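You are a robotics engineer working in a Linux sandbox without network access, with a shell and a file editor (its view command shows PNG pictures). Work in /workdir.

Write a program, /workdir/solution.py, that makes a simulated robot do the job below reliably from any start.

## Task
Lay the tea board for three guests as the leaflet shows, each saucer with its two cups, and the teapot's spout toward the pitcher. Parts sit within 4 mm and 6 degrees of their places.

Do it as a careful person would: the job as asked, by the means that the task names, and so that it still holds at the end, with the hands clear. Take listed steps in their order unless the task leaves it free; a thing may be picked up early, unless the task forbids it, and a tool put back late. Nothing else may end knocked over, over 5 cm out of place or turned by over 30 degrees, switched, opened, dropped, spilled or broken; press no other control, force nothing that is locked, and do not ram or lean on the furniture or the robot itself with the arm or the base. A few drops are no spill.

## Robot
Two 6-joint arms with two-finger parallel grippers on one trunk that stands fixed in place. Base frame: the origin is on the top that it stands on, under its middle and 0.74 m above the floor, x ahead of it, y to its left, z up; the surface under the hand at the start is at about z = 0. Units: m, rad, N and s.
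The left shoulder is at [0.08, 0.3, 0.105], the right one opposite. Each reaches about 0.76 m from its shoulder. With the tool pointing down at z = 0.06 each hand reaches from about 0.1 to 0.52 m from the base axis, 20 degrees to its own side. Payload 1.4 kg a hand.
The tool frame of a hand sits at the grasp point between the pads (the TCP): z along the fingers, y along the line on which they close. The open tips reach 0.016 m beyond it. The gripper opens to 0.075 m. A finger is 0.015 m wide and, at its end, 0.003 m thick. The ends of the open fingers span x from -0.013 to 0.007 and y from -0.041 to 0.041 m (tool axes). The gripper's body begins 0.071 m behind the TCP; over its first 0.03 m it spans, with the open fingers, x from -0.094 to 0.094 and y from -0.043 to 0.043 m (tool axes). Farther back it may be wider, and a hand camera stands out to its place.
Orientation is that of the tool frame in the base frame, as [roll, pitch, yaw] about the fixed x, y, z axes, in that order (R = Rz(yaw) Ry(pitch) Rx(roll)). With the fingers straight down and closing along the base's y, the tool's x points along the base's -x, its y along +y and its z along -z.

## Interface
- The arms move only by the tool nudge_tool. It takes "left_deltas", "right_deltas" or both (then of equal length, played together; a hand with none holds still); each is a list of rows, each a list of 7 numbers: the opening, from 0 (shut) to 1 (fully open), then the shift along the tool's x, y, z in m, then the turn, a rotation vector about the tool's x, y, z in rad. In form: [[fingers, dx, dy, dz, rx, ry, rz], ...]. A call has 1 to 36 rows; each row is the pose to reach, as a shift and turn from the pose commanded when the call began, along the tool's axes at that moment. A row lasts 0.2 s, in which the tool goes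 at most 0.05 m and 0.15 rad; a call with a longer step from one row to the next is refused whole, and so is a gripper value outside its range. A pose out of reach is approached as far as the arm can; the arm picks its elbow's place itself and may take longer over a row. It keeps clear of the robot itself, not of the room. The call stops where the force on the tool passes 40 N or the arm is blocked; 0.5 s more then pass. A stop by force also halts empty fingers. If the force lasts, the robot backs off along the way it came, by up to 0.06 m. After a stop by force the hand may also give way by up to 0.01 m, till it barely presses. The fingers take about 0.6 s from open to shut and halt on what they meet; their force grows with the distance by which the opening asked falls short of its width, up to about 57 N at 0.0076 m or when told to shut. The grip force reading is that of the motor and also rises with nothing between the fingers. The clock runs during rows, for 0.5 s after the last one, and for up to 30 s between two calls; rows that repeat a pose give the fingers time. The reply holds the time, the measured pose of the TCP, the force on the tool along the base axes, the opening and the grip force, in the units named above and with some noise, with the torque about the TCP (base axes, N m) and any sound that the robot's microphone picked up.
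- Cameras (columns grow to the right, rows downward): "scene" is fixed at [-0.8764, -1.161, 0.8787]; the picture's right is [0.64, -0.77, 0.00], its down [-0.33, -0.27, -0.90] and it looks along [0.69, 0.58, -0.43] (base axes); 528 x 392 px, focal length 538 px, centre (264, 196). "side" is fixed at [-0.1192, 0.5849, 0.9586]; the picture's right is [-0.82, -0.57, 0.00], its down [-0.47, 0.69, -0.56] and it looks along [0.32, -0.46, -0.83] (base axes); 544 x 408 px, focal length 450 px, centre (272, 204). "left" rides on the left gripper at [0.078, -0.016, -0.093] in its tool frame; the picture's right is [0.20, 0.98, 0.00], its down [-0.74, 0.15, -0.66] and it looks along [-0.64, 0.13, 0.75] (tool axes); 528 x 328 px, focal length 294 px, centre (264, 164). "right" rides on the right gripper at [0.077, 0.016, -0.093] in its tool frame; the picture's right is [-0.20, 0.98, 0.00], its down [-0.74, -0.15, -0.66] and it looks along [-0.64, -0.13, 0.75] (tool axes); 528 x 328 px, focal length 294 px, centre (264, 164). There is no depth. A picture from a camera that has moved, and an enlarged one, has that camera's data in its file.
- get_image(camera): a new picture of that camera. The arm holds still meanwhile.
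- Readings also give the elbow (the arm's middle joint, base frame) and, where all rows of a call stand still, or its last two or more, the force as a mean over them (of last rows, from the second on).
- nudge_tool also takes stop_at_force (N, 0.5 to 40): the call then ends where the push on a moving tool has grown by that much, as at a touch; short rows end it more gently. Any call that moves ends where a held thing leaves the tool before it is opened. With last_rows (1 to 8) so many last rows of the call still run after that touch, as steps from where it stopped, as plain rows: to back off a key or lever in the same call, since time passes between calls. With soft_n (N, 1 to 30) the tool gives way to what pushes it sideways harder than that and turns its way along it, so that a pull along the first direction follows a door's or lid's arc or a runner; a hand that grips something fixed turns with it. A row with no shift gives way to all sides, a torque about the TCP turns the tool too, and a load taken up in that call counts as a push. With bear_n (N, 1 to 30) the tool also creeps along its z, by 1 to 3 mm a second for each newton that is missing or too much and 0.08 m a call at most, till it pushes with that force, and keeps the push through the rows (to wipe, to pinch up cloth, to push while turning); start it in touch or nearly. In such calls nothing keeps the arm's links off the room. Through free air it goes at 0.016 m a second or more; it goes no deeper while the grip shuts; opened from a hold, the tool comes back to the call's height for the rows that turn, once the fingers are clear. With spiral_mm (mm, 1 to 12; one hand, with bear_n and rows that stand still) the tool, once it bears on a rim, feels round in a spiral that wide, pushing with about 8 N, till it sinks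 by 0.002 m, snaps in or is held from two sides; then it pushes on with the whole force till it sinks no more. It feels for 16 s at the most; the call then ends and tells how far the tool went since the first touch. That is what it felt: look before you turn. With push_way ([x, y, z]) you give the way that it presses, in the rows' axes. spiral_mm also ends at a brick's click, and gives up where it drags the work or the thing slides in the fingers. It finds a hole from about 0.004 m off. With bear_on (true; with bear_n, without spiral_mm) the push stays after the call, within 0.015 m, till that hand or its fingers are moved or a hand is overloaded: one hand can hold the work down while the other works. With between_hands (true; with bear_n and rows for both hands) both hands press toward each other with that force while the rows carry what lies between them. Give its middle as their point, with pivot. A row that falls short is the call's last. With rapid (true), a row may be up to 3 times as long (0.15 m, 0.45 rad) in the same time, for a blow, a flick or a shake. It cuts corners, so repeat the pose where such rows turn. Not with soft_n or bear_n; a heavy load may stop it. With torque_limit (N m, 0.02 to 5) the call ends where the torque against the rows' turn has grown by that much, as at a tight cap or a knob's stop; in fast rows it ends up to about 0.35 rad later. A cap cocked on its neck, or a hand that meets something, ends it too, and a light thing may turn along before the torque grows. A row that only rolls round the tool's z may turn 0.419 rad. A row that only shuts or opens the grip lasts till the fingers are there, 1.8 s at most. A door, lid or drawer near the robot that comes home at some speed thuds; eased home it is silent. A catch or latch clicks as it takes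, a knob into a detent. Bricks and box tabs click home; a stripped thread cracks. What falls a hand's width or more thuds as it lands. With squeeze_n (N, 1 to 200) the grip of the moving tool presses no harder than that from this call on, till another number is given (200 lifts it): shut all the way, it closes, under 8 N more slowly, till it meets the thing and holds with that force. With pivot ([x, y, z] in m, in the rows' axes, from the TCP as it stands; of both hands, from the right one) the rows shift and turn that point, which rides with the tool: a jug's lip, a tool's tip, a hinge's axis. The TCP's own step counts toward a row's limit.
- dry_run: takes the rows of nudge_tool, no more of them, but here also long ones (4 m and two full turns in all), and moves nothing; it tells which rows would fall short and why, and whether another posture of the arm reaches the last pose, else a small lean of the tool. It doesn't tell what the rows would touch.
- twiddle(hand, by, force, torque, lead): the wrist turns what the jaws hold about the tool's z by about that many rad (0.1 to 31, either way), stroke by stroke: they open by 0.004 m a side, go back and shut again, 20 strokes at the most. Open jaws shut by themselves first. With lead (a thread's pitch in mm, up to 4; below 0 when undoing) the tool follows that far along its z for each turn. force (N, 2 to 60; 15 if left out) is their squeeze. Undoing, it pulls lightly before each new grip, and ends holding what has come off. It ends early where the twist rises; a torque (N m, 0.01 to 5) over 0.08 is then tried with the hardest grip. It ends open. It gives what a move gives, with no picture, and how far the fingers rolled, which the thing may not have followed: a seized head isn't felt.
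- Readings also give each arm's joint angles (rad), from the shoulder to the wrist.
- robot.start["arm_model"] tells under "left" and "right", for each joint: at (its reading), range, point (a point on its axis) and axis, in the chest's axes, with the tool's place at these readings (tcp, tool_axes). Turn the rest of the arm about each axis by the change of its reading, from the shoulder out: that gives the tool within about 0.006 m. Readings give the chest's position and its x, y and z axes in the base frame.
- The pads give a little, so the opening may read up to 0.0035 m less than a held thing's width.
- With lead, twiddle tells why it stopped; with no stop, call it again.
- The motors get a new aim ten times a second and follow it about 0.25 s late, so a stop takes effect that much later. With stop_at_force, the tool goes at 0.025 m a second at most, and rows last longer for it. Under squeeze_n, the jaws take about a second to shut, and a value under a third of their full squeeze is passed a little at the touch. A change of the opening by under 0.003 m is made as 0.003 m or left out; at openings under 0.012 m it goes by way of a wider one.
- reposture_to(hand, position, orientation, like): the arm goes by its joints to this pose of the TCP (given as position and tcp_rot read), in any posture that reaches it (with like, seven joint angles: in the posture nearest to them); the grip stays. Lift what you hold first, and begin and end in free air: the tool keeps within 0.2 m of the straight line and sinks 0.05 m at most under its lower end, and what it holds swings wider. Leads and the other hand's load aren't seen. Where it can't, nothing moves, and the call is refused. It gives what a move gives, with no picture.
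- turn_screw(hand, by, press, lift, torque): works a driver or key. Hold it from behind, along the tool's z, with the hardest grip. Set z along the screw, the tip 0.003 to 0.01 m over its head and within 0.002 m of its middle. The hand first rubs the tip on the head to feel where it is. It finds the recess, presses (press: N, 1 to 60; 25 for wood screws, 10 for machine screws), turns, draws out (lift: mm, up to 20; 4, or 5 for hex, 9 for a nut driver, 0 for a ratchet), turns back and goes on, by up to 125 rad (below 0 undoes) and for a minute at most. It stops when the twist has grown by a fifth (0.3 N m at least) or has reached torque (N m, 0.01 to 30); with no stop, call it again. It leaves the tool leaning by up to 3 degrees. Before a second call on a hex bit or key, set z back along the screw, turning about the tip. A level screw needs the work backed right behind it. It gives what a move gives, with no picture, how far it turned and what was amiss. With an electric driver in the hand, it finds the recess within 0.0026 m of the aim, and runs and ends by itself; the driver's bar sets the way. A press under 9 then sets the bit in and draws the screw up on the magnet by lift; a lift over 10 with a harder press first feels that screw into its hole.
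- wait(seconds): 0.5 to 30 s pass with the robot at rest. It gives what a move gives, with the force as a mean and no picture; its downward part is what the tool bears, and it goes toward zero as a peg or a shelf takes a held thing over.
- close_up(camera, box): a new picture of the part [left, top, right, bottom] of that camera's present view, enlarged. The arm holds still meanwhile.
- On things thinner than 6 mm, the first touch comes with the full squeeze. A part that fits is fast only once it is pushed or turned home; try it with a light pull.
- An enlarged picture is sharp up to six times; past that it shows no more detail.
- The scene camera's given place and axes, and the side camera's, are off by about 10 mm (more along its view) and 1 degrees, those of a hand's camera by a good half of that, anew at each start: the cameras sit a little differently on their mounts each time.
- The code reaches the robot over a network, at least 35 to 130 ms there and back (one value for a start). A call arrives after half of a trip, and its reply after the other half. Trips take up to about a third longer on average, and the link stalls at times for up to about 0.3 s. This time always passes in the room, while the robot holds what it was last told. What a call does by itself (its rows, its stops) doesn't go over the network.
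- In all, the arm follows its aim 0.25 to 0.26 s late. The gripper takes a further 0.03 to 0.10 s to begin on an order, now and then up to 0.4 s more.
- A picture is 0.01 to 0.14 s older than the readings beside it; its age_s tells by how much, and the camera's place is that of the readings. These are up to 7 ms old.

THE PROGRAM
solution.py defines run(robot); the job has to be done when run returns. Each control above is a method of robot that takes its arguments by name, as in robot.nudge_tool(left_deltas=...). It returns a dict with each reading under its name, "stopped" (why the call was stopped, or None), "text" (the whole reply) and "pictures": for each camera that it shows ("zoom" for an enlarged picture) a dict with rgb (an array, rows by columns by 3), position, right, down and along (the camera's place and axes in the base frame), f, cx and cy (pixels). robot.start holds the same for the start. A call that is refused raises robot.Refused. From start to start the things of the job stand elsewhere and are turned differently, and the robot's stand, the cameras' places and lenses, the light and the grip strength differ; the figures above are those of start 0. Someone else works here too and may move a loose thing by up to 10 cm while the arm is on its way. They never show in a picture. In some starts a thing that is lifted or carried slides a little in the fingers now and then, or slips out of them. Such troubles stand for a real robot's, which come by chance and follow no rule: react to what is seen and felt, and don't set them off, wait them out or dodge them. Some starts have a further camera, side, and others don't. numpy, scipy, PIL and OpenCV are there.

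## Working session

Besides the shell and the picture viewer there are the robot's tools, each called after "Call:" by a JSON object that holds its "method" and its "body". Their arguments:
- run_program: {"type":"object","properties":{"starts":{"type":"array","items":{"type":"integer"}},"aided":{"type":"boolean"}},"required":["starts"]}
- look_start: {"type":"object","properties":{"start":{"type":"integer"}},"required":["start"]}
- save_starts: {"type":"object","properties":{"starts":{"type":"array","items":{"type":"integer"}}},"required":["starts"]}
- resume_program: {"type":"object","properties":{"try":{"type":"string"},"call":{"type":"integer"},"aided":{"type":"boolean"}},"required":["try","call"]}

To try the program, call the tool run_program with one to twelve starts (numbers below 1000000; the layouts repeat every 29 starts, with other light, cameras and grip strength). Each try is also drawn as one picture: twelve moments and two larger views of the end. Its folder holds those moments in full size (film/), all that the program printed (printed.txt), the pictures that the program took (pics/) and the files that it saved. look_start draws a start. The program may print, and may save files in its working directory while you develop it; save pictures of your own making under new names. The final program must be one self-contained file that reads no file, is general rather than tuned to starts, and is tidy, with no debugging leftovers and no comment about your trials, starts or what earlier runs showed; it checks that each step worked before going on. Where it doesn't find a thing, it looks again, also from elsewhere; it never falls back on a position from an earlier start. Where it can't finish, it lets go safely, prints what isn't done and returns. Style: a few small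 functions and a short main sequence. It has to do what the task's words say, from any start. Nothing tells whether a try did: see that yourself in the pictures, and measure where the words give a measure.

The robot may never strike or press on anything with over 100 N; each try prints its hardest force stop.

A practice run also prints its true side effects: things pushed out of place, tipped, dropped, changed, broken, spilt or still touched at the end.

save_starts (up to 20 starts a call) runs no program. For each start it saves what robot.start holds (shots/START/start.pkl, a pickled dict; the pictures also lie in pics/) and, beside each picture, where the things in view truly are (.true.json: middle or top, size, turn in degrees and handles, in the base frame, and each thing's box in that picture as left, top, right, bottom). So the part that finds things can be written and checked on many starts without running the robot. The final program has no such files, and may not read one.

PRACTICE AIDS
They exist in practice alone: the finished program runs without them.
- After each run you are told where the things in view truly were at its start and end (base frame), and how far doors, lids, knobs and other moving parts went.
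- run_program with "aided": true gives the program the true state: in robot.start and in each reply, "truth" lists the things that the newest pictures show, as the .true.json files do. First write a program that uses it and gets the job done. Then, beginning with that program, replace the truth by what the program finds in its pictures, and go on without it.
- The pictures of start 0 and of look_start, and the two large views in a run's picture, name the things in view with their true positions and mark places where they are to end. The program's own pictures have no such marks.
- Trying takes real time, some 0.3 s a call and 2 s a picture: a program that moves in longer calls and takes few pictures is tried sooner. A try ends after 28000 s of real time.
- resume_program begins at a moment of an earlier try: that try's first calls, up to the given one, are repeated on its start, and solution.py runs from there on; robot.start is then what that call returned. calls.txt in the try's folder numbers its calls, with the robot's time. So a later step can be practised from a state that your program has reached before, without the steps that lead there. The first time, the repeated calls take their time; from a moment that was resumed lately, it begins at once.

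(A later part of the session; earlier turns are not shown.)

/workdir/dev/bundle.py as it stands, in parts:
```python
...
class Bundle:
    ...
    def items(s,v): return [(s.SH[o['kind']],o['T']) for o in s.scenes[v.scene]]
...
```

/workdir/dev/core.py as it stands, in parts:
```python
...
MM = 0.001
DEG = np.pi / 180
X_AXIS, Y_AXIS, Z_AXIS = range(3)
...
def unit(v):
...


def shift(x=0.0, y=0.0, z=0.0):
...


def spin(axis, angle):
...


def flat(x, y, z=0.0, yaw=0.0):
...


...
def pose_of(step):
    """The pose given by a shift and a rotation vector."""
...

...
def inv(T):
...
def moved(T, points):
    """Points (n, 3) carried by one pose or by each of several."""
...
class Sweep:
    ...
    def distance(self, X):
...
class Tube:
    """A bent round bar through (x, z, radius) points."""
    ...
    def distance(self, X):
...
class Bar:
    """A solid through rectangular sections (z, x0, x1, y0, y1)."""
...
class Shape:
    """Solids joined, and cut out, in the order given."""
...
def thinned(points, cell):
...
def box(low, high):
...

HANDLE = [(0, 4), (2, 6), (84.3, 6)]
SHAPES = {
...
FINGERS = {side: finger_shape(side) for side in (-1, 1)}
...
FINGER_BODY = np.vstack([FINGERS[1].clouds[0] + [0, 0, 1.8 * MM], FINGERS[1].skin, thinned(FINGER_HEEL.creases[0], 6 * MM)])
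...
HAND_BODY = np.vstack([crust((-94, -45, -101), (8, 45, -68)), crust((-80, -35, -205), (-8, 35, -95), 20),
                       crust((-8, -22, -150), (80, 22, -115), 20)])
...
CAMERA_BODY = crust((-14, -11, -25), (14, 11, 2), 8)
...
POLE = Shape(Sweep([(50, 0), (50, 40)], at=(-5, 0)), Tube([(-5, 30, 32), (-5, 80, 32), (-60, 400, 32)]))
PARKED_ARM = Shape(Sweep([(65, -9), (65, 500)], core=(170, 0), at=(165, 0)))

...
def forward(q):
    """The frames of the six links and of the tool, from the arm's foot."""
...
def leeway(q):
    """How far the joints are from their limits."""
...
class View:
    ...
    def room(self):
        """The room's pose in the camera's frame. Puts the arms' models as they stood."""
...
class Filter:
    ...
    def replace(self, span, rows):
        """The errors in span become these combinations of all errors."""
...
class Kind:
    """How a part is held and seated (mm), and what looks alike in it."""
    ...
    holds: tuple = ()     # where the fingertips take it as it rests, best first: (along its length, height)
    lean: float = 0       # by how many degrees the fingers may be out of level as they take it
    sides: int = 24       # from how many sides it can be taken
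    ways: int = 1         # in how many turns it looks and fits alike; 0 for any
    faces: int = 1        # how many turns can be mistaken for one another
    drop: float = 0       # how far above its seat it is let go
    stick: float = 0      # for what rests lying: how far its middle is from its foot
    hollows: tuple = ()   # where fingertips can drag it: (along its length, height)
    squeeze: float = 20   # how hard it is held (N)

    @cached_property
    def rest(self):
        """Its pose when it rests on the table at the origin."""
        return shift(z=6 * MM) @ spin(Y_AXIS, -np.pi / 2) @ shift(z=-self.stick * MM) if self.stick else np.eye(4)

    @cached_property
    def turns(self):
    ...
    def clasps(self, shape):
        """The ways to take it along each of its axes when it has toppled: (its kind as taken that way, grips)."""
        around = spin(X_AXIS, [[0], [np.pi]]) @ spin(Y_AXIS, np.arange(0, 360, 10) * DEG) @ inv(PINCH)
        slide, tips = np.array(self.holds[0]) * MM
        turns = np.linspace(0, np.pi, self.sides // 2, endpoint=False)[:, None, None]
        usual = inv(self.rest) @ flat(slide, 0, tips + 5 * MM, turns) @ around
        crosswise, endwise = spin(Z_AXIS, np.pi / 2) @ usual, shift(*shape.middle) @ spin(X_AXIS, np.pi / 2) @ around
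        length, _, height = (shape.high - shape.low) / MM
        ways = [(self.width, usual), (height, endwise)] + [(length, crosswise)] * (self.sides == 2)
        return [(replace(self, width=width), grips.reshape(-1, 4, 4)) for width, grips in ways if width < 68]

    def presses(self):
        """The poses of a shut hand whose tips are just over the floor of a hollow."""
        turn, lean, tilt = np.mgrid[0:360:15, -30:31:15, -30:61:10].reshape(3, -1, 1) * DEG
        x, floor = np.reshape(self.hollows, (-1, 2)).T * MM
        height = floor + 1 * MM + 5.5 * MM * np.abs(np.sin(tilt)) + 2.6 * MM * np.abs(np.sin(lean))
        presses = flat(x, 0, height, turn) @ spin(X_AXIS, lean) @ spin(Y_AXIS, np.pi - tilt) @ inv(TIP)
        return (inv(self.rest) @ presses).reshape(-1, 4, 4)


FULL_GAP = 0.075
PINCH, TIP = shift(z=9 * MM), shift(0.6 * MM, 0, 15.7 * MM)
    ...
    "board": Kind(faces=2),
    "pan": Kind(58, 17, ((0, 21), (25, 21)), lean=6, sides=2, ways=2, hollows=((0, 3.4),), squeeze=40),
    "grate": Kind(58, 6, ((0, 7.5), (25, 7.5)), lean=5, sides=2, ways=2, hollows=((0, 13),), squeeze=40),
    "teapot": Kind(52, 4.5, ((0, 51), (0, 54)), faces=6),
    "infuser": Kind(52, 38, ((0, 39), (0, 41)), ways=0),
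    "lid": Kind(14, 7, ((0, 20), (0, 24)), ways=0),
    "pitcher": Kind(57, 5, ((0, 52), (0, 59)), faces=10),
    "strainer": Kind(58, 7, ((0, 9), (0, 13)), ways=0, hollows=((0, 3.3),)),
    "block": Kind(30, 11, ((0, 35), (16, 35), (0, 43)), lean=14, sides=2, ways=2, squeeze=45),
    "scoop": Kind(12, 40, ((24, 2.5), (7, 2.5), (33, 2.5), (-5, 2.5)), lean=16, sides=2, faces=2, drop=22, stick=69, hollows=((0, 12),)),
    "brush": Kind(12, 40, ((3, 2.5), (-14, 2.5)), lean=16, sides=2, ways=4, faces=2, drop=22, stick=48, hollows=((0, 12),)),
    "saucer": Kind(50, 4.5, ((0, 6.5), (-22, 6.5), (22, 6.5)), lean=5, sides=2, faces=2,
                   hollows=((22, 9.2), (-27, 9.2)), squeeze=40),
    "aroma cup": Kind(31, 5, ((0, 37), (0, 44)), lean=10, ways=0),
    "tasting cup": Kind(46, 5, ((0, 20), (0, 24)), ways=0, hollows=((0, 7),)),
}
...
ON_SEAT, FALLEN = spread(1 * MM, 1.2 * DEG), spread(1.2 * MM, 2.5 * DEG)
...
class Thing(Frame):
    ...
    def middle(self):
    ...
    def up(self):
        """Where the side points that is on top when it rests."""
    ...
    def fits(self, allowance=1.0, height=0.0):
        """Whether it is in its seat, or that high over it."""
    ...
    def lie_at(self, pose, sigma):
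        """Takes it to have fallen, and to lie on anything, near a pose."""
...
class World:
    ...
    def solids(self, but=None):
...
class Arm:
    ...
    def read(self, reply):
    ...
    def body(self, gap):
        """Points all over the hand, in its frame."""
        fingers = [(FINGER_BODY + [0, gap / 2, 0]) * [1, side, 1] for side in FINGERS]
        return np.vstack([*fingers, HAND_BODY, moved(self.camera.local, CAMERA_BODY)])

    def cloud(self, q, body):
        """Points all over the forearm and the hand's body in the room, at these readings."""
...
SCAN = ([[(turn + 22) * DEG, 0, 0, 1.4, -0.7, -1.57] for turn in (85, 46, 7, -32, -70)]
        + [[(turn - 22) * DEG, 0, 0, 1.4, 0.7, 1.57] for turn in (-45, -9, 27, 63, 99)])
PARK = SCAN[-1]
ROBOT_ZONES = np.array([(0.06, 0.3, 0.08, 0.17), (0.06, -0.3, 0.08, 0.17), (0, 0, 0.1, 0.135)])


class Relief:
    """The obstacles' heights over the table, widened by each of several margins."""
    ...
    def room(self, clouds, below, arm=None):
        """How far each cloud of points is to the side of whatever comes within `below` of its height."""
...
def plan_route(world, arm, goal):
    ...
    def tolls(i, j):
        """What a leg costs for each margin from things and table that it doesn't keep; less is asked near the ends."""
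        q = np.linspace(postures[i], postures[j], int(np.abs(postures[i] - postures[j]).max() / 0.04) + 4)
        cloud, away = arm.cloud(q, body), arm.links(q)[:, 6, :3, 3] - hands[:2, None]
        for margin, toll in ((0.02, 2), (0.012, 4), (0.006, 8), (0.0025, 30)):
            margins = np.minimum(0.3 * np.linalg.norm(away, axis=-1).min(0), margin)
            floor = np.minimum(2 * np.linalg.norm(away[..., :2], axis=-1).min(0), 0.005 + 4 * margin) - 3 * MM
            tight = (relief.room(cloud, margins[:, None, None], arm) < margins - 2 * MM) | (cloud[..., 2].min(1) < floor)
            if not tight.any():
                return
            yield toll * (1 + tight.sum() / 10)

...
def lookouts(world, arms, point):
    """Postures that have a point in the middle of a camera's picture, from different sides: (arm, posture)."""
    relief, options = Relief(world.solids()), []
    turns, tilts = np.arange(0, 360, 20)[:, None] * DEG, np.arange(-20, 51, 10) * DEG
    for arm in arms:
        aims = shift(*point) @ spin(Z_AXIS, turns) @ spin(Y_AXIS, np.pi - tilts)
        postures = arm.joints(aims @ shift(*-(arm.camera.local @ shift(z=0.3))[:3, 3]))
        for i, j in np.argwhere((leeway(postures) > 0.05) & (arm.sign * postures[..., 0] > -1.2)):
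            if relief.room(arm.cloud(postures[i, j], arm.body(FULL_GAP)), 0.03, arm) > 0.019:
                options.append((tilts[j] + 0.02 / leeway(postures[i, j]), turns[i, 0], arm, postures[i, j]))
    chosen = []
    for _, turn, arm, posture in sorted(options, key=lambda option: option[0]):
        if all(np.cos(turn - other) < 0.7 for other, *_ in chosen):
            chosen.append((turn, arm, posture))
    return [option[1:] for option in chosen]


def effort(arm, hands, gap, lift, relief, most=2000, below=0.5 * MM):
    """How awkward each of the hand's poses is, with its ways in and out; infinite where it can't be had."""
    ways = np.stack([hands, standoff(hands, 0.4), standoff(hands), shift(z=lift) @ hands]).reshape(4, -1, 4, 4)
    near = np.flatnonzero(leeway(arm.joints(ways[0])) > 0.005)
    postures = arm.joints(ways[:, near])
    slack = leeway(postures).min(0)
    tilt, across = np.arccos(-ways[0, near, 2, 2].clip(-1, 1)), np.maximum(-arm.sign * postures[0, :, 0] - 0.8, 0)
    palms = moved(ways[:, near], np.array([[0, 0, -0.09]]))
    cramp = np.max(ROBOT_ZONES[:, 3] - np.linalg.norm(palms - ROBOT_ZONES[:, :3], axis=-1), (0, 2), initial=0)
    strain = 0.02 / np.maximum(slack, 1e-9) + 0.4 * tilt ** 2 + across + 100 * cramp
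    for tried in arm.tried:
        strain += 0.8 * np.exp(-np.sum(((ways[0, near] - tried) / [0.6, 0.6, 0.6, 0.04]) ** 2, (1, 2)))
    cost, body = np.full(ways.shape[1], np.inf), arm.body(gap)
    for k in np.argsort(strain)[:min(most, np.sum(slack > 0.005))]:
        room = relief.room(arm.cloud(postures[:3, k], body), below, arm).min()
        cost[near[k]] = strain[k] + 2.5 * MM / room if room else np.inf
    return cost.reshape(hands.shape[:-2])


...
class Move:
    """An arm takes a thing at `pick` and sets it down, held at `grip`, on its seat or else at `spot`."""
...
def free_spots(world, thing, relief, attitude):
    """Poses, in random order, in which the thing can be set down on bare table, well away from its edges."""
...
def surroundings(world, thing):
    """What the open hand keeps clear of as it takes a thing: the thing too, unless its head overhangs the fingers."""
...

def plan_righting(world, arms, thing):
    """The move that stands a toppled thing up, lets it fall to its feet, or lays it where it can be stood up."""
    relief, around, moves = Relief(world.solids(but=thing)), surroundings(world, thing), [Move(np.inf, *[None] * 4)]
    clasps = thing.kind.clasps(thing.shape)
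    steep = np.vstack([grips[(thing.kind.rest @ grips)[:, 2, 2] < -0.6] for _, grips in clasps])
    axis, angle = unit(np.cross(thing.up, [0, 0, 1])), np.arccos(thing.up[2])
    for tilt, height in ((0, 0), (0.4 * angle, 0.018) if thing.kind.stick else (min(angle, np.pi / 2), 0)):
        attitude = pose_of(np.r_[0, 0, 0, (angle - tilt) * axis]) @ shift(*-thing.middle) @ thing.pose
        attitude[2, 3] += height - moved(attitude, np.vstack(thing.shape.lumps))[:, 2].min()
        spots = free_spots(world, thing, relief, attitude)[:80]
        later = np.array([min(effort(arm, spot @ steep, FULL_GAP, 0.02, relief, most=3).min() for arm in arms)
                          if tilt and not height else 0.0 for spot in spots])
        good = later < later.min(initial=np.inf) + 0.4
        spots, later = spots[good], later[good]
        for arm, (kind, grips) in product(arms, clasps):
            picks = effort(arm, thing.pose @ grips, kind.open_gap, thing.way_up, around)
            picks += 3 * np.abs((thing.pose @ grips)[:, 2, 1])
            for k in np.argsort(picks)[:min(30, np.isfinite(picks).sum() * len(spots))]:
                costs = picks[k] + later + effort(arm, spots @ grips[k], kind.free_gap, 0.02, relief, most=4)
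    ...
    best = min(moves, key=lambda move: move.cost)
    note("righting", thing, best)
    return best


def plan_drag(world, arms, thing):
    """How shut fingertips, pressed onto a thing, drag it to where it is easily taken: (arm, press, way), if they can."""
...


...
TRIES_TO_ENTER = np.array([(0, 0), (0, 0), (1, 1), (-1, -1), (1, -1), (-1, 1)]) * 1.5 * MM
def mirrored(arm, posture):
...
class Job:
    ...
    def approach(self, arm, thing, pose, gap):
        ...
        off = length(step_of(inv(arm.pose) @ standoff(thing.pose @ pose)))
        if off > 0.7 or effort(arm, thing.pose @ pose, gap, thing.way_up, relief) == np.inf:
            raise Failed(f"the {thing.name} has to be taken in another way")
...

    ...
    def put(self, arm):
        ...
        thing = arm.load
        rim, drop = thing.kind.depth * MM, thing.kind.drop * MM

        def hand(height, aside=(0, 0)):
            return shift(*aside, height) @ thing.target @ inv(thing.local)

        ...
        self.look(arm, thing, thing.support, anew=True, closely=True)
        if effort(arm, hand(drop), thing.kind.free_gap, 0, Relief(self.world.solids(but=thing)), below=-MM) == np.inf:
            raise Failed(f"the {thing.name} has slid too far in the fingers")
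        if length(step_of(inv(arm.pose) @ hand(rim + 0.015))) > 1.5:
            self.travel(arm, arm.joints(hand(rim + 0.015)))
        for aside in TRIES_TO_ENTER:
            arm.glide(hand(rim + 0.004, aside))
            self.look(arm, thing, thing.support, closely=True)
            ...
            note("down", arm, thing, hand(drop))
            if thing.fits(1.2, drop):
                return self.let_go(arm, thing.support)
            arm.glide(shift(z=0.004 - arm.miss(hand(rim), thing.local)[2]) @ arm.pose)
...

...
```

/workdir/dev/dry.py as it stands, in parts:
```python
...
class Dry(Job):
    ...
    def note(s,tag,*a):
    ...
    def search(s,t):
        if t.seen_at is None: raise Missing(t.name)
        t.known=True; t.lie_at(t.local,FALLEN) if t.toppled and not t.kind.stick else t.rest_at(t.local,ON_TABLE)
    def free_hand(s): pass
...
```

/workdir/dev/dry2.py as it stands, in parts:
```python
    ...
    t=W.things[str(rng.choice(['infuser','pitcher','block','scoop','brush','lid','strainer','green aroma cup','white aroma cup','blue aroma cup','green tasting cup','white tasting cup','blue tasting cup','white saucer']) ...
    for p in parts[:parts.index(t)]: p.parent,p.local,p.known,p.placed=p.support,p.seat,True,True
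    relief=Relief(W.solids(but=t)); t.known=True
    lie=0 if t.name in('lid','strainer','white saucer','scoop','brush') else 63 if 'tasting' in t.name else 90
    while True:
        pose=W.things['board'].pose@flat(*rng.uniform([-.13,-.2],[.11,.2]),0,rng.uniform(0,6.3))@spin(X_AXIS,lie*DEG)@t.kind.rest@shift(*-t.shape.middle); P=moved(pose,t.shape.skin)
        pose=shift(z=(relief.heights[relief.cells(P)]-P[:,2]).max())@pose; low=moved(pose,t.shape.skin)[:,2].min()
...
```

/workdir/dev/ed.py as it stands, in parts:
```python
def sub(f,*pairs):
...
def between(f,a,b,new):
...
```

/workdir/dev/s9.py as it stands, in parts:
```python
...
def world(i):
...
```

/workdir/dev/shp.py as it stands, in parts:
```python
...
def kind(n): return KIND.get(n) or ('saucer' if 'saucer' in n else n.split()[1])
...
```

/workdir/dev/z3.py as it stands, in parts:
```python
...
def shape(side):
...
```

```bash
cd /workdir/dev; export OMP_NUM_THREADS=1 OPENBLAS_NUM_THREADS=1; cat rb5.py ed.py mk.py; cat s9.py | head -30; time python rb7.py 0 2>&1 | tail -12
```

```text
from core import *; import pickle,re,s9
np.set_printoptions(precision=0,suppress=True,linewidth=200)
D=sum((pickle.load(open(f'/workdir/runs/032_start{s}/body.pkl','rb')) for s in(0,1)),[])
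T,gap,bad=[],[],[]
for sg,t,g,text in D:
    if text.startswith('every'): b=0
    elif 'body' in text and 'no clear posture' in text and re.search(r'short: row (7, )?(8, )?9 ',text): b=1
    else: continue
    M=np.diag([1,sg,1,1.]); T.append(M@t@M); gap.append(g); bad.append(b)
T,gap,bad=np.array(T),np.array(gap),np.array(bad,bool); q=inverse(inv(shift(.06,.3))@T); L=shift(.06,.3)@forward(q)
if __name__=='__main__':
    print(len(T),bad.sum())
    palms=moved(T,np.array([[0,0,-.09]])); cr=np.max(ROBOT_ZONES[:,3]-np.linalg.norm(palms-ROBOT_ZONES[:,:3],axis=-1),-1)
    for lo,hi in((-1,-.04),(-.04,-.02),(-.02,0),(0,.01),(.01,.02),(.02,.04),(.04,1)): k=(cr>lo)&(cr<=hi); print(lo,hi,k.sum(),bad[k].sum())
    for g in np.unique(gap): print(g,round(bad[gap==g].mean(),2))
    from PIL import Image
    im=np.full((1000,1500,3),255,'u1'); px=lambda p:(int(750-p[1]*1e3*1.3),int(400-p[0]*1e3*1.3))
    for k,pt in enumerate(([-.044,0,-.09],[0,0,0])):
        for p,b in zip(moved(T,np.array([pt]))[:,0],bad): u=px(p); cv2.circle(im,(u[0],u[1]+450*k),2,(255,0,0) if b else (0,160,0),-1)
        for y in(-.3,0,.3): u=px([.06*(y!=0),y]); cv2.circle(im,(u[0],u[1]+450*k),58,(0,0,0),1)
    Image.fromarray(im).save('a.png')
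def sub(f,*pairs):
    p='/workdir/dev/'+(f if '/' in f or f.endswith('.py') else [x for x in __import__('glob').glob('/workdir/dev/src/'+f+'_*.py')][0][13:]); s=open(p).read()
    for a,b in zip(pairs[::2],pairs[1::2]):
        assert s.count(a)==1,(s.count(a),a); s=s.replace(a,b)
    open(p,'w').write(s)
def between(f,a,b,new):
    p=__import__('glob').glob('/workdir/dev/src/'+f+'_*.py')[0]; s=open(p).read(); i=s.index(a); j=s.index(b,i) if b else len(s); open(p,'w').write(s[:i]+new+s[j:])
import glob,sys
def source(*extra): return ''.join(open(f).read() for f in sorted(glob.glob('/workdir/dev/src/p*.py'))+['/workdir/dev/'+e for e in extra]).rstrip()+'\n'
if __name__=='__main__':
    open('/workdir/dev/core.py','w').write(source())
    if len(sys.argv)>1: open('/workdir/solution.py','w').write(source(*[a for a in sys.argv[1:] if a!='final']))
from s1 import *
def world(i):
    P=pickle.load(open(f'poses/{i}.pkl','rb')); robot=type('R',(),dict(start=load(i))); W=World(); arms=[Arm(robot,W.filter,h) for h in('left','right')]
    for A in arms: A.foot.local,A.chain.errors,A.camera.local=P[A.side]
    for n,t in W.things.items():
        if n in P: t.local,t.known=P[n],True
    W.fixtures.append((LEAFLET,P['leaflet'])); return W,arms
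def tilt(G): return round(np.arctan2(-G[2,0],-G[2,2])/DEG)
if __name__=='__main__':
  for i in map(int,sys.argv[1:]):
    W,arms=world(i); t0=time.time(); out=[]
    for t in list(W.things.values())[1:]:
        for k in range(3):
            if not t.known: break
            NOTES.clear()
            try: m=plan_move(W,arms,t)
            except Failed:
                n=NOTES[-1]; r=min(np.linalg.norm((t.pose-A.base)[:2,3]) for A in arms)
                out.append(f'!{t.name}(here {min(c.min() for c in n[2].values()):.1f} there {min(c.min() for c in n[3].values()):.1f} r={r:.2f})'); break
            if m.spot is not None or m.cost>1.8 or len(sys.argv)==2: out.append(f"{t.name}{'>' if m.spot is not None else ':'}{m.arm.side[0]}{m.cost:.1f}/{tilt(t.pose@m.pick)},{tilt((t.target if m.spot is None else m.spot)@m.grip)}")
            if m.spot is None: break
            t.local=m.spot
        t.local,t.known=t.target,True
    print(i,round(time.time()-t0),'s',' '.join(out),flush=True)
def short(n): return "".join(w[0] for w in n.split()) if " " in n else n
319 miss 72 false 65 [ 13.  82.  43.   9. 124.  21.  22.  -4. 107.] [-7. 34. -5. 44.] [-61.  36. -68.  60.] [ -0.  50. -57.  41.] [ -44.   -2. -151.   46.] [  78.  -16. -117.   42.] [341   1  68 265]
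[(-16, 96, 94), (-12, 89, 86), (-8, 128, 116), (-4, 142, 95), (0, 158, 50), (4, 129, 20), (8, 177, 1), (12, 160, 1), (16, 168, 0), (20, 130, 0)]
14 [64. 49. 37.] z [-67.  -0. -75.] x [-75.  -0.  67.] [-60.  22.  28.  64. -35. -52.] 0.0
8 [ 84. 161.  32.] z [ -3.  13. -99.] x [-21.  97.  13.] [-80.  -8.  45.  60.  -0.  -2.] 0.03
8 [ 112. -174.   64.] z [  2. -80. -61.] x [ -2.  61. -80.] [-83.  15.  26.  -4.  -5.   3.] 0.03
7 [75. 87. 93.] z [ 14. -69. -71.] x [-14.  69. -71.] [-91. -48.  59.  35.   9.  -9.] 0.05
7 [-19. 378.  66.] z [ 28. -48. -83.] x [ 42. -72.  55.] [127.   8.  35.  80.   4.   6.] 0.075
7 [24. 75. 47.] z [-59. -31. -74.] x [-66. -35.  67.] [-60.  -8.  58.  42. -42. -87.] 0.0
7 [ 88. 158.  36.] z [ 15.  28. -95.] x [46. 83. 32.] [-94.   1.  41.  65.   8.  23.] 0.0
6 [158.  74.  27.] z [ 26.  36. -89.] x [52. 73. 45.] [-84.  23.  19.  68.  17.  38.] 0.075
real	0m17.540s
user	0m17.153s
sys	0m0.112s
```

```bash
cd /workdir/dev; export OMP_NUM_THREADS=1 OPENBLAS_NUM_THREADS=1; cat > e1.py <<'EOF'
from ed import *
# C: the robot's own body
sub('p2b', '''PARKED_ARM = Shape(''', '''# The robot keeps these balls round its hand (x, y, z, radius) off its trunk and its upper arm.
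HAND_BALLS = np.array([(-7, 34, -5, 44), (-7, -34, -5, 44), (-61, 36, -68, 60), (-61, -36, -68, 60), (0, 50, -57, 41),
                       (0, -50, -57, 41), (-44, 0, -151, 46), (78, -16, -117, 42)]) * MM
TRUNK = Shape(box((47, 218, -50), (73, 382, 43)).solids[0], box((47, -382, -50), (73, -218, 43)).solids[0],
              Tube([(-5, -50, 21), (-5, 90, 21)]))
UPPER_ARM_BODY = Tube([(-4, 0, 22), (-4, 264, 22)])
PARKED_ARM = Shape(''')
sub('p2b', '''TRUNK = Shape(box((47, 218, -50), (73, 382, 43)).solids[0], box((47, -382, -50), (73, -218, 43)).solids[0],
              Tube([(-5, -50, 21), (-5, 90, 21)]))
''', '''TRUNK = Shape(*(Bar([(z, 47, 73, y - 82, y + 82) for z in (-50, 43)]) for y in (-300, 300)),
              Tube([(-5, -50, 21), (-5, 90, 21)]))
''')
sub('p2b', '''HANDLE = [(0, 4)''', '''def finger_points(gap):
    return np.vstack([(FINGER_BODY + [0, gap / 2, 0]) * [1, side, 1] for side in FINGERS])


HANDLE = [(0, 4)''')
sub('p7', '''        fingers = [(FINGER_BODY + [0, gap / 2, 0]) * [1, side, 1] for side in FINGERS]
        return np.vstack([*fingers, HAND_BODY, moved(self.camera.local, CAMERA_BODY)])
''', '''        return np.vstack([finger_points(gap), HAND_BODY, moved(self.camera.local, CAMERA_BODY)])

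    def headroom(self, q):
        """How much nearer the robot lets the hand come to its own body, at these readings."""
        links = self.base @ forward(q)
        balls = moved(links[..., 6, :, :], HAND_BALLS[:, :3] * [1, self.sign, 1])
        gaps = np.minimum(TRUNK.distance(balls), UPPER_ARM_BODY.distance(moved(inv(links[..., 1, :, :]), balls)))
        return (gaps - HAND_BALLS[:, 3]).min(-1)
''')
sub('p8', '''ROBOT_ZONES = np.array([(0.06, 0.3, 0.08, 0.17), (0.06, -0.3, 0.08, 0.17), (0, 0, 0.1, 0.135)])
''', '',
'''    slack = leeway(postures).min(0)
''', '''    headroom = arm.headroom(postures).min(0)
    slack = leeway(postures).min(0) * (headroom > 0)
''',
'''    palms = moved(ways[:, near], np.array([[0, 0, -0.09]]))
    cramp = np.max(ROBOT_ZONES[:, 3] - np.linalg.norm(palms - ROBOT_ZONES[:, :3], axis=-1), (0, 2), initial=0)
    strain = 0.02 / np.maximum(slack, 1e-9) + 0.4 * tilt ** 2 + across + 100 * cramp
''', '''    strain = 0.02 / np.maximum(slack, 1e-9) + 0.4 * tilt ** 2 + across + 200 * np.maximum(0.012 - headroom, 0)
''',
'''            tight = (relief.room(cloud, margins[:, None, None], arm) < margins - 2 * MM) | (cloud[..., 2].min(1) < floor)
''', '''            room = np.minimum(relief.room(cloud, margins[:, None, None], arm), arm.headroom(q))
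            tight = (room < margins - 2 * MM) | (cloud[..., 2].min(1) < floor)
''',
'''        for i, j in np.argwhere((leeway(postures) > 0.05) & (arm.sign * postures[..., 0] > -1.2)):
''', '''        easy = (leeway(postures) > 0.05) & (arm.headroom(postures) > 0.012) & (arm.sign * postures[..., 0] > -1.2)
        for i, j in np.argwhere(easy):
''')
# A: clasp round the waist
sub('p6', '''    squeeze: float = 20   #''', '''    waist: tuple = ()     # where else it can be taken when it has toppled: (width, height)
    squeeze: float = 20   #''')
between('p6', '''        around = spin(X_AXIS, [[0], [np.pi]])''', '''    def presses''', '''        around = spin(X_AXIS, [[0], [np.pi]]) @ spin(Y_AXIS, np.arange(0, 360, 10) * DEG) @ inv(PINCH)
        turns = np.linspace(0, np.pi, self.sides // 2, endpoint=False)[:, None, None]
        (slide, tips), (length, _, tallness) = self.holds[0], (shape.high - shape.low) / MM
        ways = [(tallness, shift(*shape.middle) @ spin(X_AXIS, np.pi / 2) @ around)]
        for width, height in filter(None, ((self.width, tips + 5), self.waist)):
            across = inv(self.rest) @ flat(slide * MM, 0, height * MM, turns) @ around
            ways += [(width, across)] + [(length, spin(Z_AXIS, np.pi / 2) @ across)] * (self.sides == 2)
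        for width, grips in ways:
            if width < 68:
                clear = shape.distance(moved(grips, finger_points((width + 5) * MM))).min(-1) > 0
                yield replace(self, width=width), grips[clear]

''')
sub('p6', '''((0, 39), (0, 41)), ways=0)''', '''((0, 39), (0, 41)), ways=0, waist=(42.6, 20))''',
'''((0, 20), (0, 24)), ways=0),
    "pitcher": Kind(57, 5, ((0, 52), (0, 59)), faces=10),''', '''((0, 20), (0, 24)), ways=0, waist=(52, 8.5)),
    "pitcher": Kind(57, 5, ((0, 52), (0, 59)), faces=10, waist=(57, 32)),''',
'''lean=14, sides=2, ways=2, squeeze=45)''', '''lean=14, sides=2, ways=2, waist=(30, 22), squeeze=45)''',
'''lean=10, ways=0),''', '''lean=10, ways=0, waist=(31, 25)),''',
'''ways=0, hollows=((0, 7),)),''', '''ways=0, hollows=((0, 7),), waist=(45, 17)),''',
# D
'((0, 21), (25, 21))', '((0, 23), (25, 23))', '((0, 7.5), (25, 7.5))', '((0, 8.3), (25, 8.3))',
'((0, 6.5), (-22, 6.5), (22, 6.5))', '((0, 7.5), (-22, 7.5), (22, 7.5))')
sub('p8', '''    clasps = thing.kind.clasps(thing.shape)
''', '''    clasps = list(thing.kind.clasps(thing.shape))
''')
# D, E, F
sub('p9', '''gap, thing.way_up, relief) == np.inf:''', '''gap, thing.way_up, relief, below=-MM) == np.inf:''',
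'''        rim, drop = thing.kind.depth * MM, thing.kind.drop * MM
''', '''        rim, drop = thing.kind.depth * MM, thing.kind.drop * MM
        short_of = drop + min(rim / 2, 4 * MM)
''',
'''        if effort(arm, hand(drop), thing.kind.free_gap, 0, Relief(self.world.solids(but=thing)), below=-MM) == np.inf:
''', '''        relief = Relief(self.world.solids(but=thing))
        if effort(arm, hand(short_of), thing.kind.free_gap, 0, relief, below=-MM) == np.inf:
''',
'''        for aside in TRIES_TO_ENTER:
''', '''        for tries, aside in enumerate(TRIES_TO_ENTER):
''',
'''            if thing.fits(1.2, drop):
''', '''            if thing.fits(1.2, drop) or tries and thing.fits(1.0, short_of):
''')
EOF
python e1.py && python mk.py && cat > t1.py <<'EOF'
from rb5 import *
W,arms=s9.world(0); m=arms[0].headroom(q)*1e3
print([(lo,int(((m>lo)&(m<=lo+4)).sum()),int((bad&(m>lo)&(m<=lo+4)).sum())) for lo in range(-16,24,4)], (bad&(m>24)).sum())
import time
for n,t in W.things.items():
    if t.support and 'white' not in n and 'blue' not in n:
        t0=time.time(); print(n,[(round(k.width),len(g)) for k,g in t.kind.clasps(t.shape)],round(time.time()-t0,1))
print([round(A.headroom(mirrored(A,p))*1e3) for A in arms for p in SCAN])
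EOF
python t1.py
```

```text
[(-16, 95, 92), (-12, 98, 91), (-8, 134, 109), (-4, 147, 89), (0, 167, 45), (4, 140, 18), (8, 181, 2), (12, 183, 2), (16, 164, 0), (20, 168, 0)] 0
pan [(29, 72), (58, 72)] 0.0
grate [(18, 72), (58, 72)] 0.0
teapot [(61, 72), (52, 120)] 0.2
infuser [(48, 72), (52, 864), (43, 576)] 0.1
lid [(32, 72), (14, 264), (52, 864)] 0.1
pitcher [(66, 72), (57, 672), (57, 844)] 0.1
strainer [(19, 72), (58, 864)] 0.0
block [(50, 72), (30, 72), (66, 72), (30, 72), (66, 72)] 0.0
scoop [(12, 64), (12, 72)] 0.0
brush [(12, 72), (12, 72)] 0.0
green saucer [(14, 72), (50, 72)] 0.0
green aroma cup [(50, 72), (31, 864), (31, 864)] 0.1
green tasting cup [(30, 72), (46, 864), (45, 864)] 0.1
[164, 164, 164, 164, 151, 164, 164, 164, 164, 164, 164, 164, 164, 164, 151, 164, 164, 164, 164, 164]
```

```bash
cd /workdir/dev; export OMP_NUM_THREADS=1 OPENBLAS_NUM_THREADS=1; python - <<'EOF'
s=open('dry2.py').read()
s=s.replace("""    for p in parts[:parts.index(t)]""","""    if seed>=500: t=W.things[['infuser','infuser','white aroma cup','green tasting cup','pitcher','block','lid','strainer'][seed%8]]
    for p in parts[:parts.index(t)]""")
s=s.replace("""    while True:
        pose=W""","""    if seed>=500: lie=140 if t.name=='lid' else 180
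    while True:
        pose=W""")
open('dry2.py','w').write(s)
EOF
(timeout 560 python dry2.py 500:508 > o1.txt 2>&1 &); timeout 560 python dry2.py 508:516 > o2.txt 2>&1; sleep 5; cat o1.txt o2.txt | cut -c1-420
```

```text
500 [-17.6 128.6  58.1] pitcher 19 s (pitcher)lid>r2.1/25,25 (pitcher)infuser>r2.1/20,20 (pitcher)teapot>r2.7/15,15 (pitcher)grate>r1.9/-5,-5 (pitcher)pan>r2.7/10,10 !no hand can take the pitcher FAILED
501 [-19.6 139.7  50.8] block 39 s (block)lid>l2.2/25,25 (block)infuser>r2.1/15,15 (block)teapot>l3.0/20,20 (block)grate>r2.4/5,5 (block)pan>r1.8/10,10 R-block>r5.9/-40,50 R-block>l5.2/10,10 R-block>l5.2/0,0 R-block>l5.2/10,10 R-block>l5.2/10,10 R-block>l5.2/10,10 R-block>l5.3/10,10 R-block>l5.3/10,10 R-block>l5.2/0,0 R-block>l5.2/10,10 R-block>l5.2/10,10 R-block>l5.2/10,10 R-block>l5.4/10,10 R-block>l4.7/0,0 R-block
502 [-39.2 125.9  40.3] lid 69 s R-lid>l4.9/-10,40 R-lid>r4.7/-10,-10 R-lid>r4.6/10,10 R-lid>r4.6/10,10 R-lid>r4.6/10,10 R-lid>r4.6/10,10 R-lid>r4.6/10,10 R-lid>r4.6/10,10 R-lid>r4.6/10,10 R-lid>r4.6/10,10 R-lid>r4.6/10,10 R-lid>r4.6/10,10 R-lid>l4.8/-10,-10 R-lid>r4.7/10,10 R-lid>r4.6/10,10 R-lid>r4.6/10,10 R-lid>r4.6/10,10 R-lid>r4.7/-10,-10 R-lid>r4.6/10,10 R-lid>r4.4/10,10 R-lid>r4.6/10,10 R-lid>r4.6/10,10 R-lid>
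503 [-70.4  82.1  35.5] strainer 2 s !no hand can take the strainer FAILED
504 [ 95.6 101.8  49.2] infuser 0 s FAILED
505 [-51.3 122.3  49.5] infuser 4 s !no hand can take the infuser FAILED
506 [-36.8 -16.3  59.7] white aroma cup 25 s (wac)ws>l2.1/-5,-5 (wac)lid>l2.6/35,35 (wac)infuser>l2.5/-20,-20 (wac)teapot>l3.0/30,30 (wac)grate>l2.5/15,15 (wac)pan>l2.0/5,5 (wac)bs>r2.1/20,20 !no hand can take the white aroma cup FAILED
507 [-127.3 -155.2   15.2] green tasting cup 11 s (gtc)bac>r1.8/10,10 (gtc)bs>r2.5/-15,-15 !no hand can take the green tasting cup FAILED
508 [-77.2 174.4  58.4] pitcher 93 s (pitcher)wtc>l1.7/0,0 (pitcher)btc>l2.5/5,5 (pitcher)btc>l2.5/5,5 (pitcher)btc>l2.5/5,5 (pitcher)btc>l2.5/5,5 (pitcher)btc>l2.5/5,5 (pitcher)btc>l2.5/5,5 (pitcher)btc>l2.5/5,5 (pitcher)btc>l2.5/5,5 (pitcher)btc>l2.5/5,5 (pitcher)btc>l2.5/5,5 (pitcher)btc>l2.5/5,5 (pitcher)btc>l2.5/5,5 (pitcher)btc>l2.5/5,5 (pitcher)btc>l2.5/5,5 (pitcher)btc>l2.5/5,5 (pitcher)btc>l2.5/5,5 (pitcher)
509 [ -79.  -130.9   50.8] block 3 s !no hand can take the block FAILED
510 [ -22.3 -117.4   40.3] lid 62 s R-lid>r5.3/0,50 R-lid>l4.6/10,10 R-lid>l4.6/10,10 R-lid>l5.1/10,10 R-lid>l4.6/10,10 R-lid>l4.6/10,10 R-lid>l4.6/10,10 R-lid>l4.6/10,10 R-lid>l4.6/0,0 R-lid>l4.6/10,10 R-lid>l4.6/10,10 R-lid>l4.6/10,10 R-lid>l4.6/10,10 R-lid>l4.6/10,10 R-lid>l4.6/10,10 R-lid>l4.6/10,10 R-lid>l4.6/10,10 R-lid>l4.6/0,0 R-lid>l4.6/10,10 R-lid>l4.6/10,10 R-lid>l4.6/10,10 R-lid>l4.6/10,10 R-lid>l4.6/10,1
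511 [-22.5 -90.6  35.2] strainer 15 s (strainer)pitcher>r1.9/15,15 (strainer)lid>l2.2/15,15 (strainer)infuser>l2.6/-20,-20 (strainer)teapot>r2.9/25,25 (strainer)grate>r2.2/20,20 (strainer)pan>r2.6/20,20 !no hand can take the strainer FAILED
512 [-82.5 -97.2  49.4] infuser 4 s !no hand can take the infuser FAILED
513 [-66.1  12.4  49.6] infuser 3 s !no hand can take the infuser FAILED
514 [ 50.7 105.7  50.5] white aroma cup 15 s (wac)lid>l2.6/35,35 (wac)infuser>l2.2/10,10 (wac)teapot>l2.8/25,25 (wac)grate>l2.2/0,0 (wac)pan>l1.8/-5,-5 !no hand can take the scoop FAILED
515 [-49.   88.   49.5] green tasting cup 38 s (gtc)gac>l2.2/15,15 (gtc)gs>l2.4/15,15 (gtc)wac>r1.9/5,5 (gtc)ws>r2.7/0,0 (gtc)lid>r2.2/15,15 (gtc)infuser>r2.7/35,35 (gtc)teapot>r2.7/15,15 (gtc)grate>r2.7/15,15 (gtc)pan>r1.9/5,5 (gtc)scoop>l4.0/55,-35 (gtc)brush>l2.6/55,-35 (gtc)block>l2.4/25,25 !no hand can take the green tasting cup FAILED
```

```bash
cd /workdir/dev; export OMP_NUM_THREADS=1 OPENBLAS_NUM_THREADS=1; cat > e1.py <<'EOF'
from ed import *
between('p8', 'def plan_righting', 'def plan_drag', '''def attitudes(thing):
    """Poses in which a toppled thing is let go: upright, so that it falls nearer to that, or as it lies."""
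    angle, axes = np.arccos(thing.up[2]), [unit(np.cross(thing.up, [0, 0, 1]))]
    if angle > 160 * DEG:
        axes = (spin(Z_AXIS, np.arange(0, 360, 30) * DEG) @ thing.pose)[:, :3, 0]
    second = (0.6 * angle, 0.018) if thing.kind.stick else (75 * DEG * (angle > 120 * DEG), 0)
    for (turn, height), axis in product([(angle, 0), second], axes):
        attitude = pose_of(np.r_[0, 0, 0, turn * axis]) @ shift(*-thing.middle) @ thing.pose
        attitude[2, 3] += height - moved(attitude, np.vstack(thing.shape.lumps))[:, 2].min()
        yield attitude, turn == angle, turn == 0


def plan_righting(world, arms, thing):
    """The move that stands a toppled thing up, or gets it to where it can be stood up."""
    relief, around, moves = Relief(world.solids(but=thing)), surroundings(world, thing), [Move(np.inf, *[None] * 4)]
    clasps, body = list(thing.kind.clasps(thing.shape)), thinned(arms[0].body(FULL_GAP), 10 * MM)

    def over_table(attitude, grips):
        return grips[moved(attitude @ grips, body)[..., 2].min(-1) > 0]

    righting = np.vstack([over_table(thing.kind.rest, grips) for _, grips in clasps])
    for attitude, upright, unturned in attitudes(thing):
        spots = free_spots(world, thing, relief, attitude)[:80]
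        later = np.array([min(effort(arm, spot @ over_table(attitude, righting), FULL_GAP, 0.02, relief, most=3).min(initial=9)
                              for arm in arms) if unturned else 0.0 for spot in spots])
        good = later < later.min(initial=np.inf) + 0.4
        spots, later = spots[good], later[good] + 3.5 * (not upright)
        for arm, (kind, grips) in product(arms, clasps):
            grips = over_table(attitude, grips)
            picks = effort(arm, thing.pose @ grips, kind.open_gap, thing.way_up, around)
            picks += 3 * np.abs((thing.pose @ grips)[:, 2, 1])
            for k in np.argsort(picks)[:min(20, np.isfinite(picks).sum() * len(spots))]:
                costs = picks[k] + later + effort(arm, spots @ grips[k], kind.free_gap, 0.02, relief, most=4)
                moves.append(Move(costs.min(), arm, *[grips[k]] * 3, spots[costs.argmin()], kind))
    best = min(moves, key=lambda move: move.cost)
    note("righting", thing, best)
    return best


''')
s=open('dry.py').read()
s=s.replace("""        t.known=True; t.lie_at(t.local,FALLEN) if""","""        a=np.arccos(t.up[2].clip(-1,1))/DEG
        if 100<a<125 and not t.kind.stick or t.name=='lid' and 25<a<80:
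            T=pose_of(np.r_[0,0,0,unit(np.cross(t.up,[0,0,1]))*(a-(0 if t.name=='lid' else 63 if 'tasting' in t.name else 90))*DEG])@shift(*-t.middle)@t.pose; t.local=shift(*t.middle[:2],-moved(T,t.shape.skin)[:,2].min())@T
        t.known=True; t.lie_at(t.local,FALLEN) if""")
open('dry.py','w').write(s)
EOF
python e1.py; python mk.py; (timeout 560 python dry2.py 500:508 > o1.txt 2>&1 &); timeout 560 python dry2.py 508:516 > o2.txt 2>&1; sleep 20; cat o1.txt o2.txt | cut -c1-330
```

```text
500 [-17.6 128.6  58.1] pitcher 9 s R-pitcher>l4.6/40,-35 R-pitcher>l4.5/0,0 R-pitcher>l1.9/-30,60 pitcher:r1.4/45,45
501 [-19.6 139.7  50.8] block 5 s R-block>l5.0/40,-35 R-block>l2.3/-30,60 block:l0.8/20,20
502 [-39.2 125.9  40.3] lid 6 s (lid)infuser>l2.7/35,35 (lid)teapot>l2.8/25,25 (lid)grate>l2.3/0,0 (lid)pan>l2.7/-15,-15 !no hand can take the lid FAILED
503 [-70.4  82.1  35.5] strainer 2 s !no hand can take the strainer FAILED
504 [ 95.6 101.8  49.2] infuser 0 s FAILED
505 [-51.3 122.3  49.5] infuser 5 s R-infuser>l4.7/50,-25 R-infuser>l3.1/-30,60 infuser:l1.6/50,50
506 [-36.8 -16.3  59.7] white aroma cup 9 s R-wac>l4.6/-30,44 R-wac>r4.7/20,20 R-wac>l1.9/50,-40 wac:l1.1/-10,-10
507 [-127.3 -155.2   15.2] green tasting cup 5 s R-gtc>r5.1/40,-34 R-gtc>r1.5/-23,40 gtc:r0.8/20,20
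508 [-77.2 174.4  58.4] pitcher 10 s R-pitcher>l4.6/-30,45 R-pitcher>l4.7/0,0 R-pitcher>l1.8/-30,60 pitcher>l2.3/20,20 pitcher:l0.9/25,25
509 [ -79.  -130.9   50.8] block 7 s R-block>r4.5/-40,35 R-block>r4.5/0,0 R-block>r1.7/-40,50 block:r2.1/50,50
510 [ -22.3 -117.4   40.3] lid 1 s !no hand can take the lid FAILED
511 [-22.5 -90.6  35.2] strainer 16 s (strainer)pitcher>r1.9/15,15 (strainer)lid>l2.2/15,15 (strainer)infuser>l2.6/-20,-20 (strainer)teapot>r2.9/25,25 (strainer)grate>r2.2/20,20 (strainer)pan>r2.6/20,20 !no hand can take the strainer FAILED
512 [-82.5 -97.2  49.4] infuser 6 s R-infuser>r4.5/40,-35 R-infuser>r3.4/-30,60 infuser:r1.2/40,40
513 [-66.1  12.4  49.6] infuser 6 s R-infuser>l4.6/40,-35 R-infuser>r2.1/40,-50 infuser:r1.1/40,40
514 [ 50.7 105.7  50.5] white aroma cup 17 s (wac)lid>l2.6/35,35 (wac)infuser>l2.2/10,10 (wac)teapot>l2.8/25,25 R-wac>l4.7/-20,55 R-wac>r5.1/20,20 R-wac>r1.2/40,-50 teapot:l1.5/25,25 infuser:l0.9/15,15 lid:l1.2/35,35 wac:r1.5/45,45
515 [-49.   88.   49.5] green tasting cup 7 s R-gtc>r4.6/40,-35 R-gtc>l5.3/-7,-7 R-gtc>l0.9/-33,30 gtc:l1.1/25,25
```

```bash
cd /workdir/dev; export OMP_NUM_THREADS=1 OPENBLAS_NUM_THREADS=1; cat > e1.py <<'EOF'
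from ed import *
between('p8', 'def attitudes', 'def plan_drag', '''def attitudes(thing):
    """Poses in which a toppled thing is let go, with drawbacks: upright, turned so that it tips on, or as it lies."""
    angle, axes = np.arccos(thing.up[2]), [unit(np.cross(thing.up, [0, 0, 1]))]
    turns = [(angle, axes[0], 0, 0)]
    if angle > 160 * DEG and not thing.kind.stick:
        axes = (spin(Z_AXIS, np.arange(0, 360, 30) * DEG) @ thing.pose)[:, :3, 0]
    if angle > 120 * DEG or thing.kind.stick:
        tall = moved(thing.kind.rest, thing.shape.skin)[:, 2].max() > 0.04
        turns += [(75 * DEG, axis, 0, 2) if tall else (0.6 * angle, axis, 0.018, 2) for axis in axes]
    for turn, axis, height, drawback in turns + [(0, axes[0], 0, 4)]:
        attitude = pose_of(np.r_[0, 0, 0, turn * axis]) @ shift(*-thing.middle) @ thing.pose
        attitude[2, 3] += height - moved(attitude, np.vstack(thing.shape.lumps))[:, 2].min()
        yield attitude, drawback


def plan_righting(world, arms, thing):
    """The move that stands a toppled thing up, or gets it to where it can be stood up."""
    relief, around, moves = Relief(world.solids(but=thing)), surroundings(world, thing), [Move(np.inf, *[None] * 4)]
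    clasps, body = list(thing.kind.clasps(thing.shape)), thinned(arms[0].body(FULL_GAP), 10 * MM)
    *turned, (unturned, _) = options = list(attitudes(thing))

    def over_table(attitude, grips):
        return grips[moved(attitude @ grips, body)[..., 2].min(-1) > 0]

    def ease_of_turning(spot):
        return min(effort(arm, spot @ turning, FULL_GAP, 0.02, relief, most=3).min(initial=np.inf) for arm in arms)

    turning = np.vstack([over_table(attitude, over_table(unturned, grips)) for attitude, _ in turned for _, grips in clasps])
    for attitude, drawback in options:
        spots = free_spots(world, thing, relief, attitude)[:80]
        later = np.array([drawback + (ease_of_turning(spot) if attitude is unturned else 0) for spot in spots])
        good = later < later.min(initial=np.inf) + 0.4
        spots, later = spots[good], later[good]
        for arm, (kind, grips) in product(arms, clasps):
            grips = over_table(attitude, grips)
            picks = effort(arm, thing.pose @ grips, kind.open_gap, thing.way_up, around)
            picks += 3 * np.abs((thing.pose @ grips)[:, 2, 1])
            for k in np.argsort(picks)[:min(20, np.isfinite(picks).sum() * len(spots))]:
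                costs = picks[k] + later + effort(arm, spots @ grips[k], kind.free_gap, 0.02, relief, most=4)
                moves.append(Move(costs.min(), arm, *[grips[k]] * 3, spots[costs.argmin()], kind))
    best = min(moves, key=lambda move: move.cost)
    note("righting", thing, best)
    return best


''')
s=open('dry.py').read()
s=s.replace("""t.name=='lid' and 25<a<80:""","""t.name in('lid','strainer') and 25<a<80:""").replace("(0 if t.name=='lid' else","(0 if t.name in('lid','strainer') else")
open('dry.py','w').write(s)
EOF
python e1.py; python mk.py; (timeout 560 python dry2.py 500:516 > o1.txt 2>&1 &); timeout 560 python dry2.py 0:22 > o2.txt 2>&1; sleep 2; cat o1.txt o2.txt | cut -c1-230
```

```text
Traceback (most recent call last):
  File "/workdir/dev/dry2.py", line 32, in <module>
    t.lie_at(pose,FALLEN); finish(f"{seed} {(inv(W.things['board'].pose)@[*t.middle,1])[:3]*1e3}",W,arms,t)
                           ~~~~~~^^^^^^^^^^^^^^^^^^^^^^^^^^^^^^^^^^^^^^^^^^^^^^^^^^^^^^^^^^^^^^^^^^^^^^^^^^
  File "/workdir/dev/dry2.py", line 11, in finish
    try: job.lay()
         ~~~~~~~^^
  File "/workdir/dev/core.py", line 2018, in lay
    self.step()
    ~~~~~~~~~^^
  File "/workdir/dev/core.py", line 2004, in step
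    self.advance(part, in_turn=part is waiting[0])
    ~~~~~~~~~~~~^^^^^^^^^^^^^^^^^^^^^^^^^^^^^^^^^^
  File "/workdir/dev/dry.py", line 24, in advance
    def advance(s,part,in_turn): s.part=part; Job.advance(s,part,in_turn)
                                              ~~~~~~~~~~~^^^^^^^^^^^^^^^^
  File "/workdir/dev/core.py", line 1984, in advance
    move = plan_move(world, arms, thing, aside=thing is not part or not in_turn)
  File "/workdir/dev/core.py", line 1656, in plan_move
    return plan_righting(world, arms, thing)
  File "/workdir/dev/core.py", line 1720, in plan_righting
    good = later < later.min(initial=np.inf) + 0.4
                   ~~~~~~~~~^^^^^^^^^^^^^^^^
OverflowError: cannot convert float infinity to integer
Traceback (most recent call last):
  File "/workdir/dev/dry2.py", line 32, in <module>
    t.lie_at(pose,FALLEN); finish(f"{seed} {(inv(W.things['board'].pose)@[*t.middle,1])[:3]*1e3}",W,arms,t)
                           ~~~~~~^^^^^^^^^^^^^^^^^^^^^^^^^^^^^^^^^^^^^^^^^^^^^^^^^^^^^^^^^^^^^^^^^^^^^^^^^^
  File "/workdir/dev/dry2.py", line 11, in finish
    try: job.lay()
         ~~~~~~~^^
  File "/workdir/dev/core.py", line 2018, in lay
    self.step()
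    ~~~~~~~~~^^
  File "/workdir/dev/core.py", line 2004, in step
    self.advance(part, in_turn=part is waiting[0])
    ~~~~~~~~~~~~^^^^^^^^^^^^^^^^^^^^^^^^^^^^^^^^^^
  File "/workdir/dev/dry.py", line 24, in advance
    def advance(s,part,in_turn): s.part=part; Job.advance(s,part,in_turn)
                                              ~~~~~~~~~~~^^^^^^^^^^^^^^^^
  File "/workdir/dev/core.py", line 1984, in advance
    move = plan_move(world, arms, thing, aside=thing is not part or not in_turn)
  File "/workdir/dev/core.py", line 1656, in plan_move
    return plan_righting(world, arms, thing)
  File "/workdir/dev/core.py", line 1720, in plan_righting
    good = later < later.min(initial=np.inf) + 0.4
                   ~~~~~~~~~^^^^^^^^^^^^^^^^
OverflowError: cannot convert float infinity to integer
```

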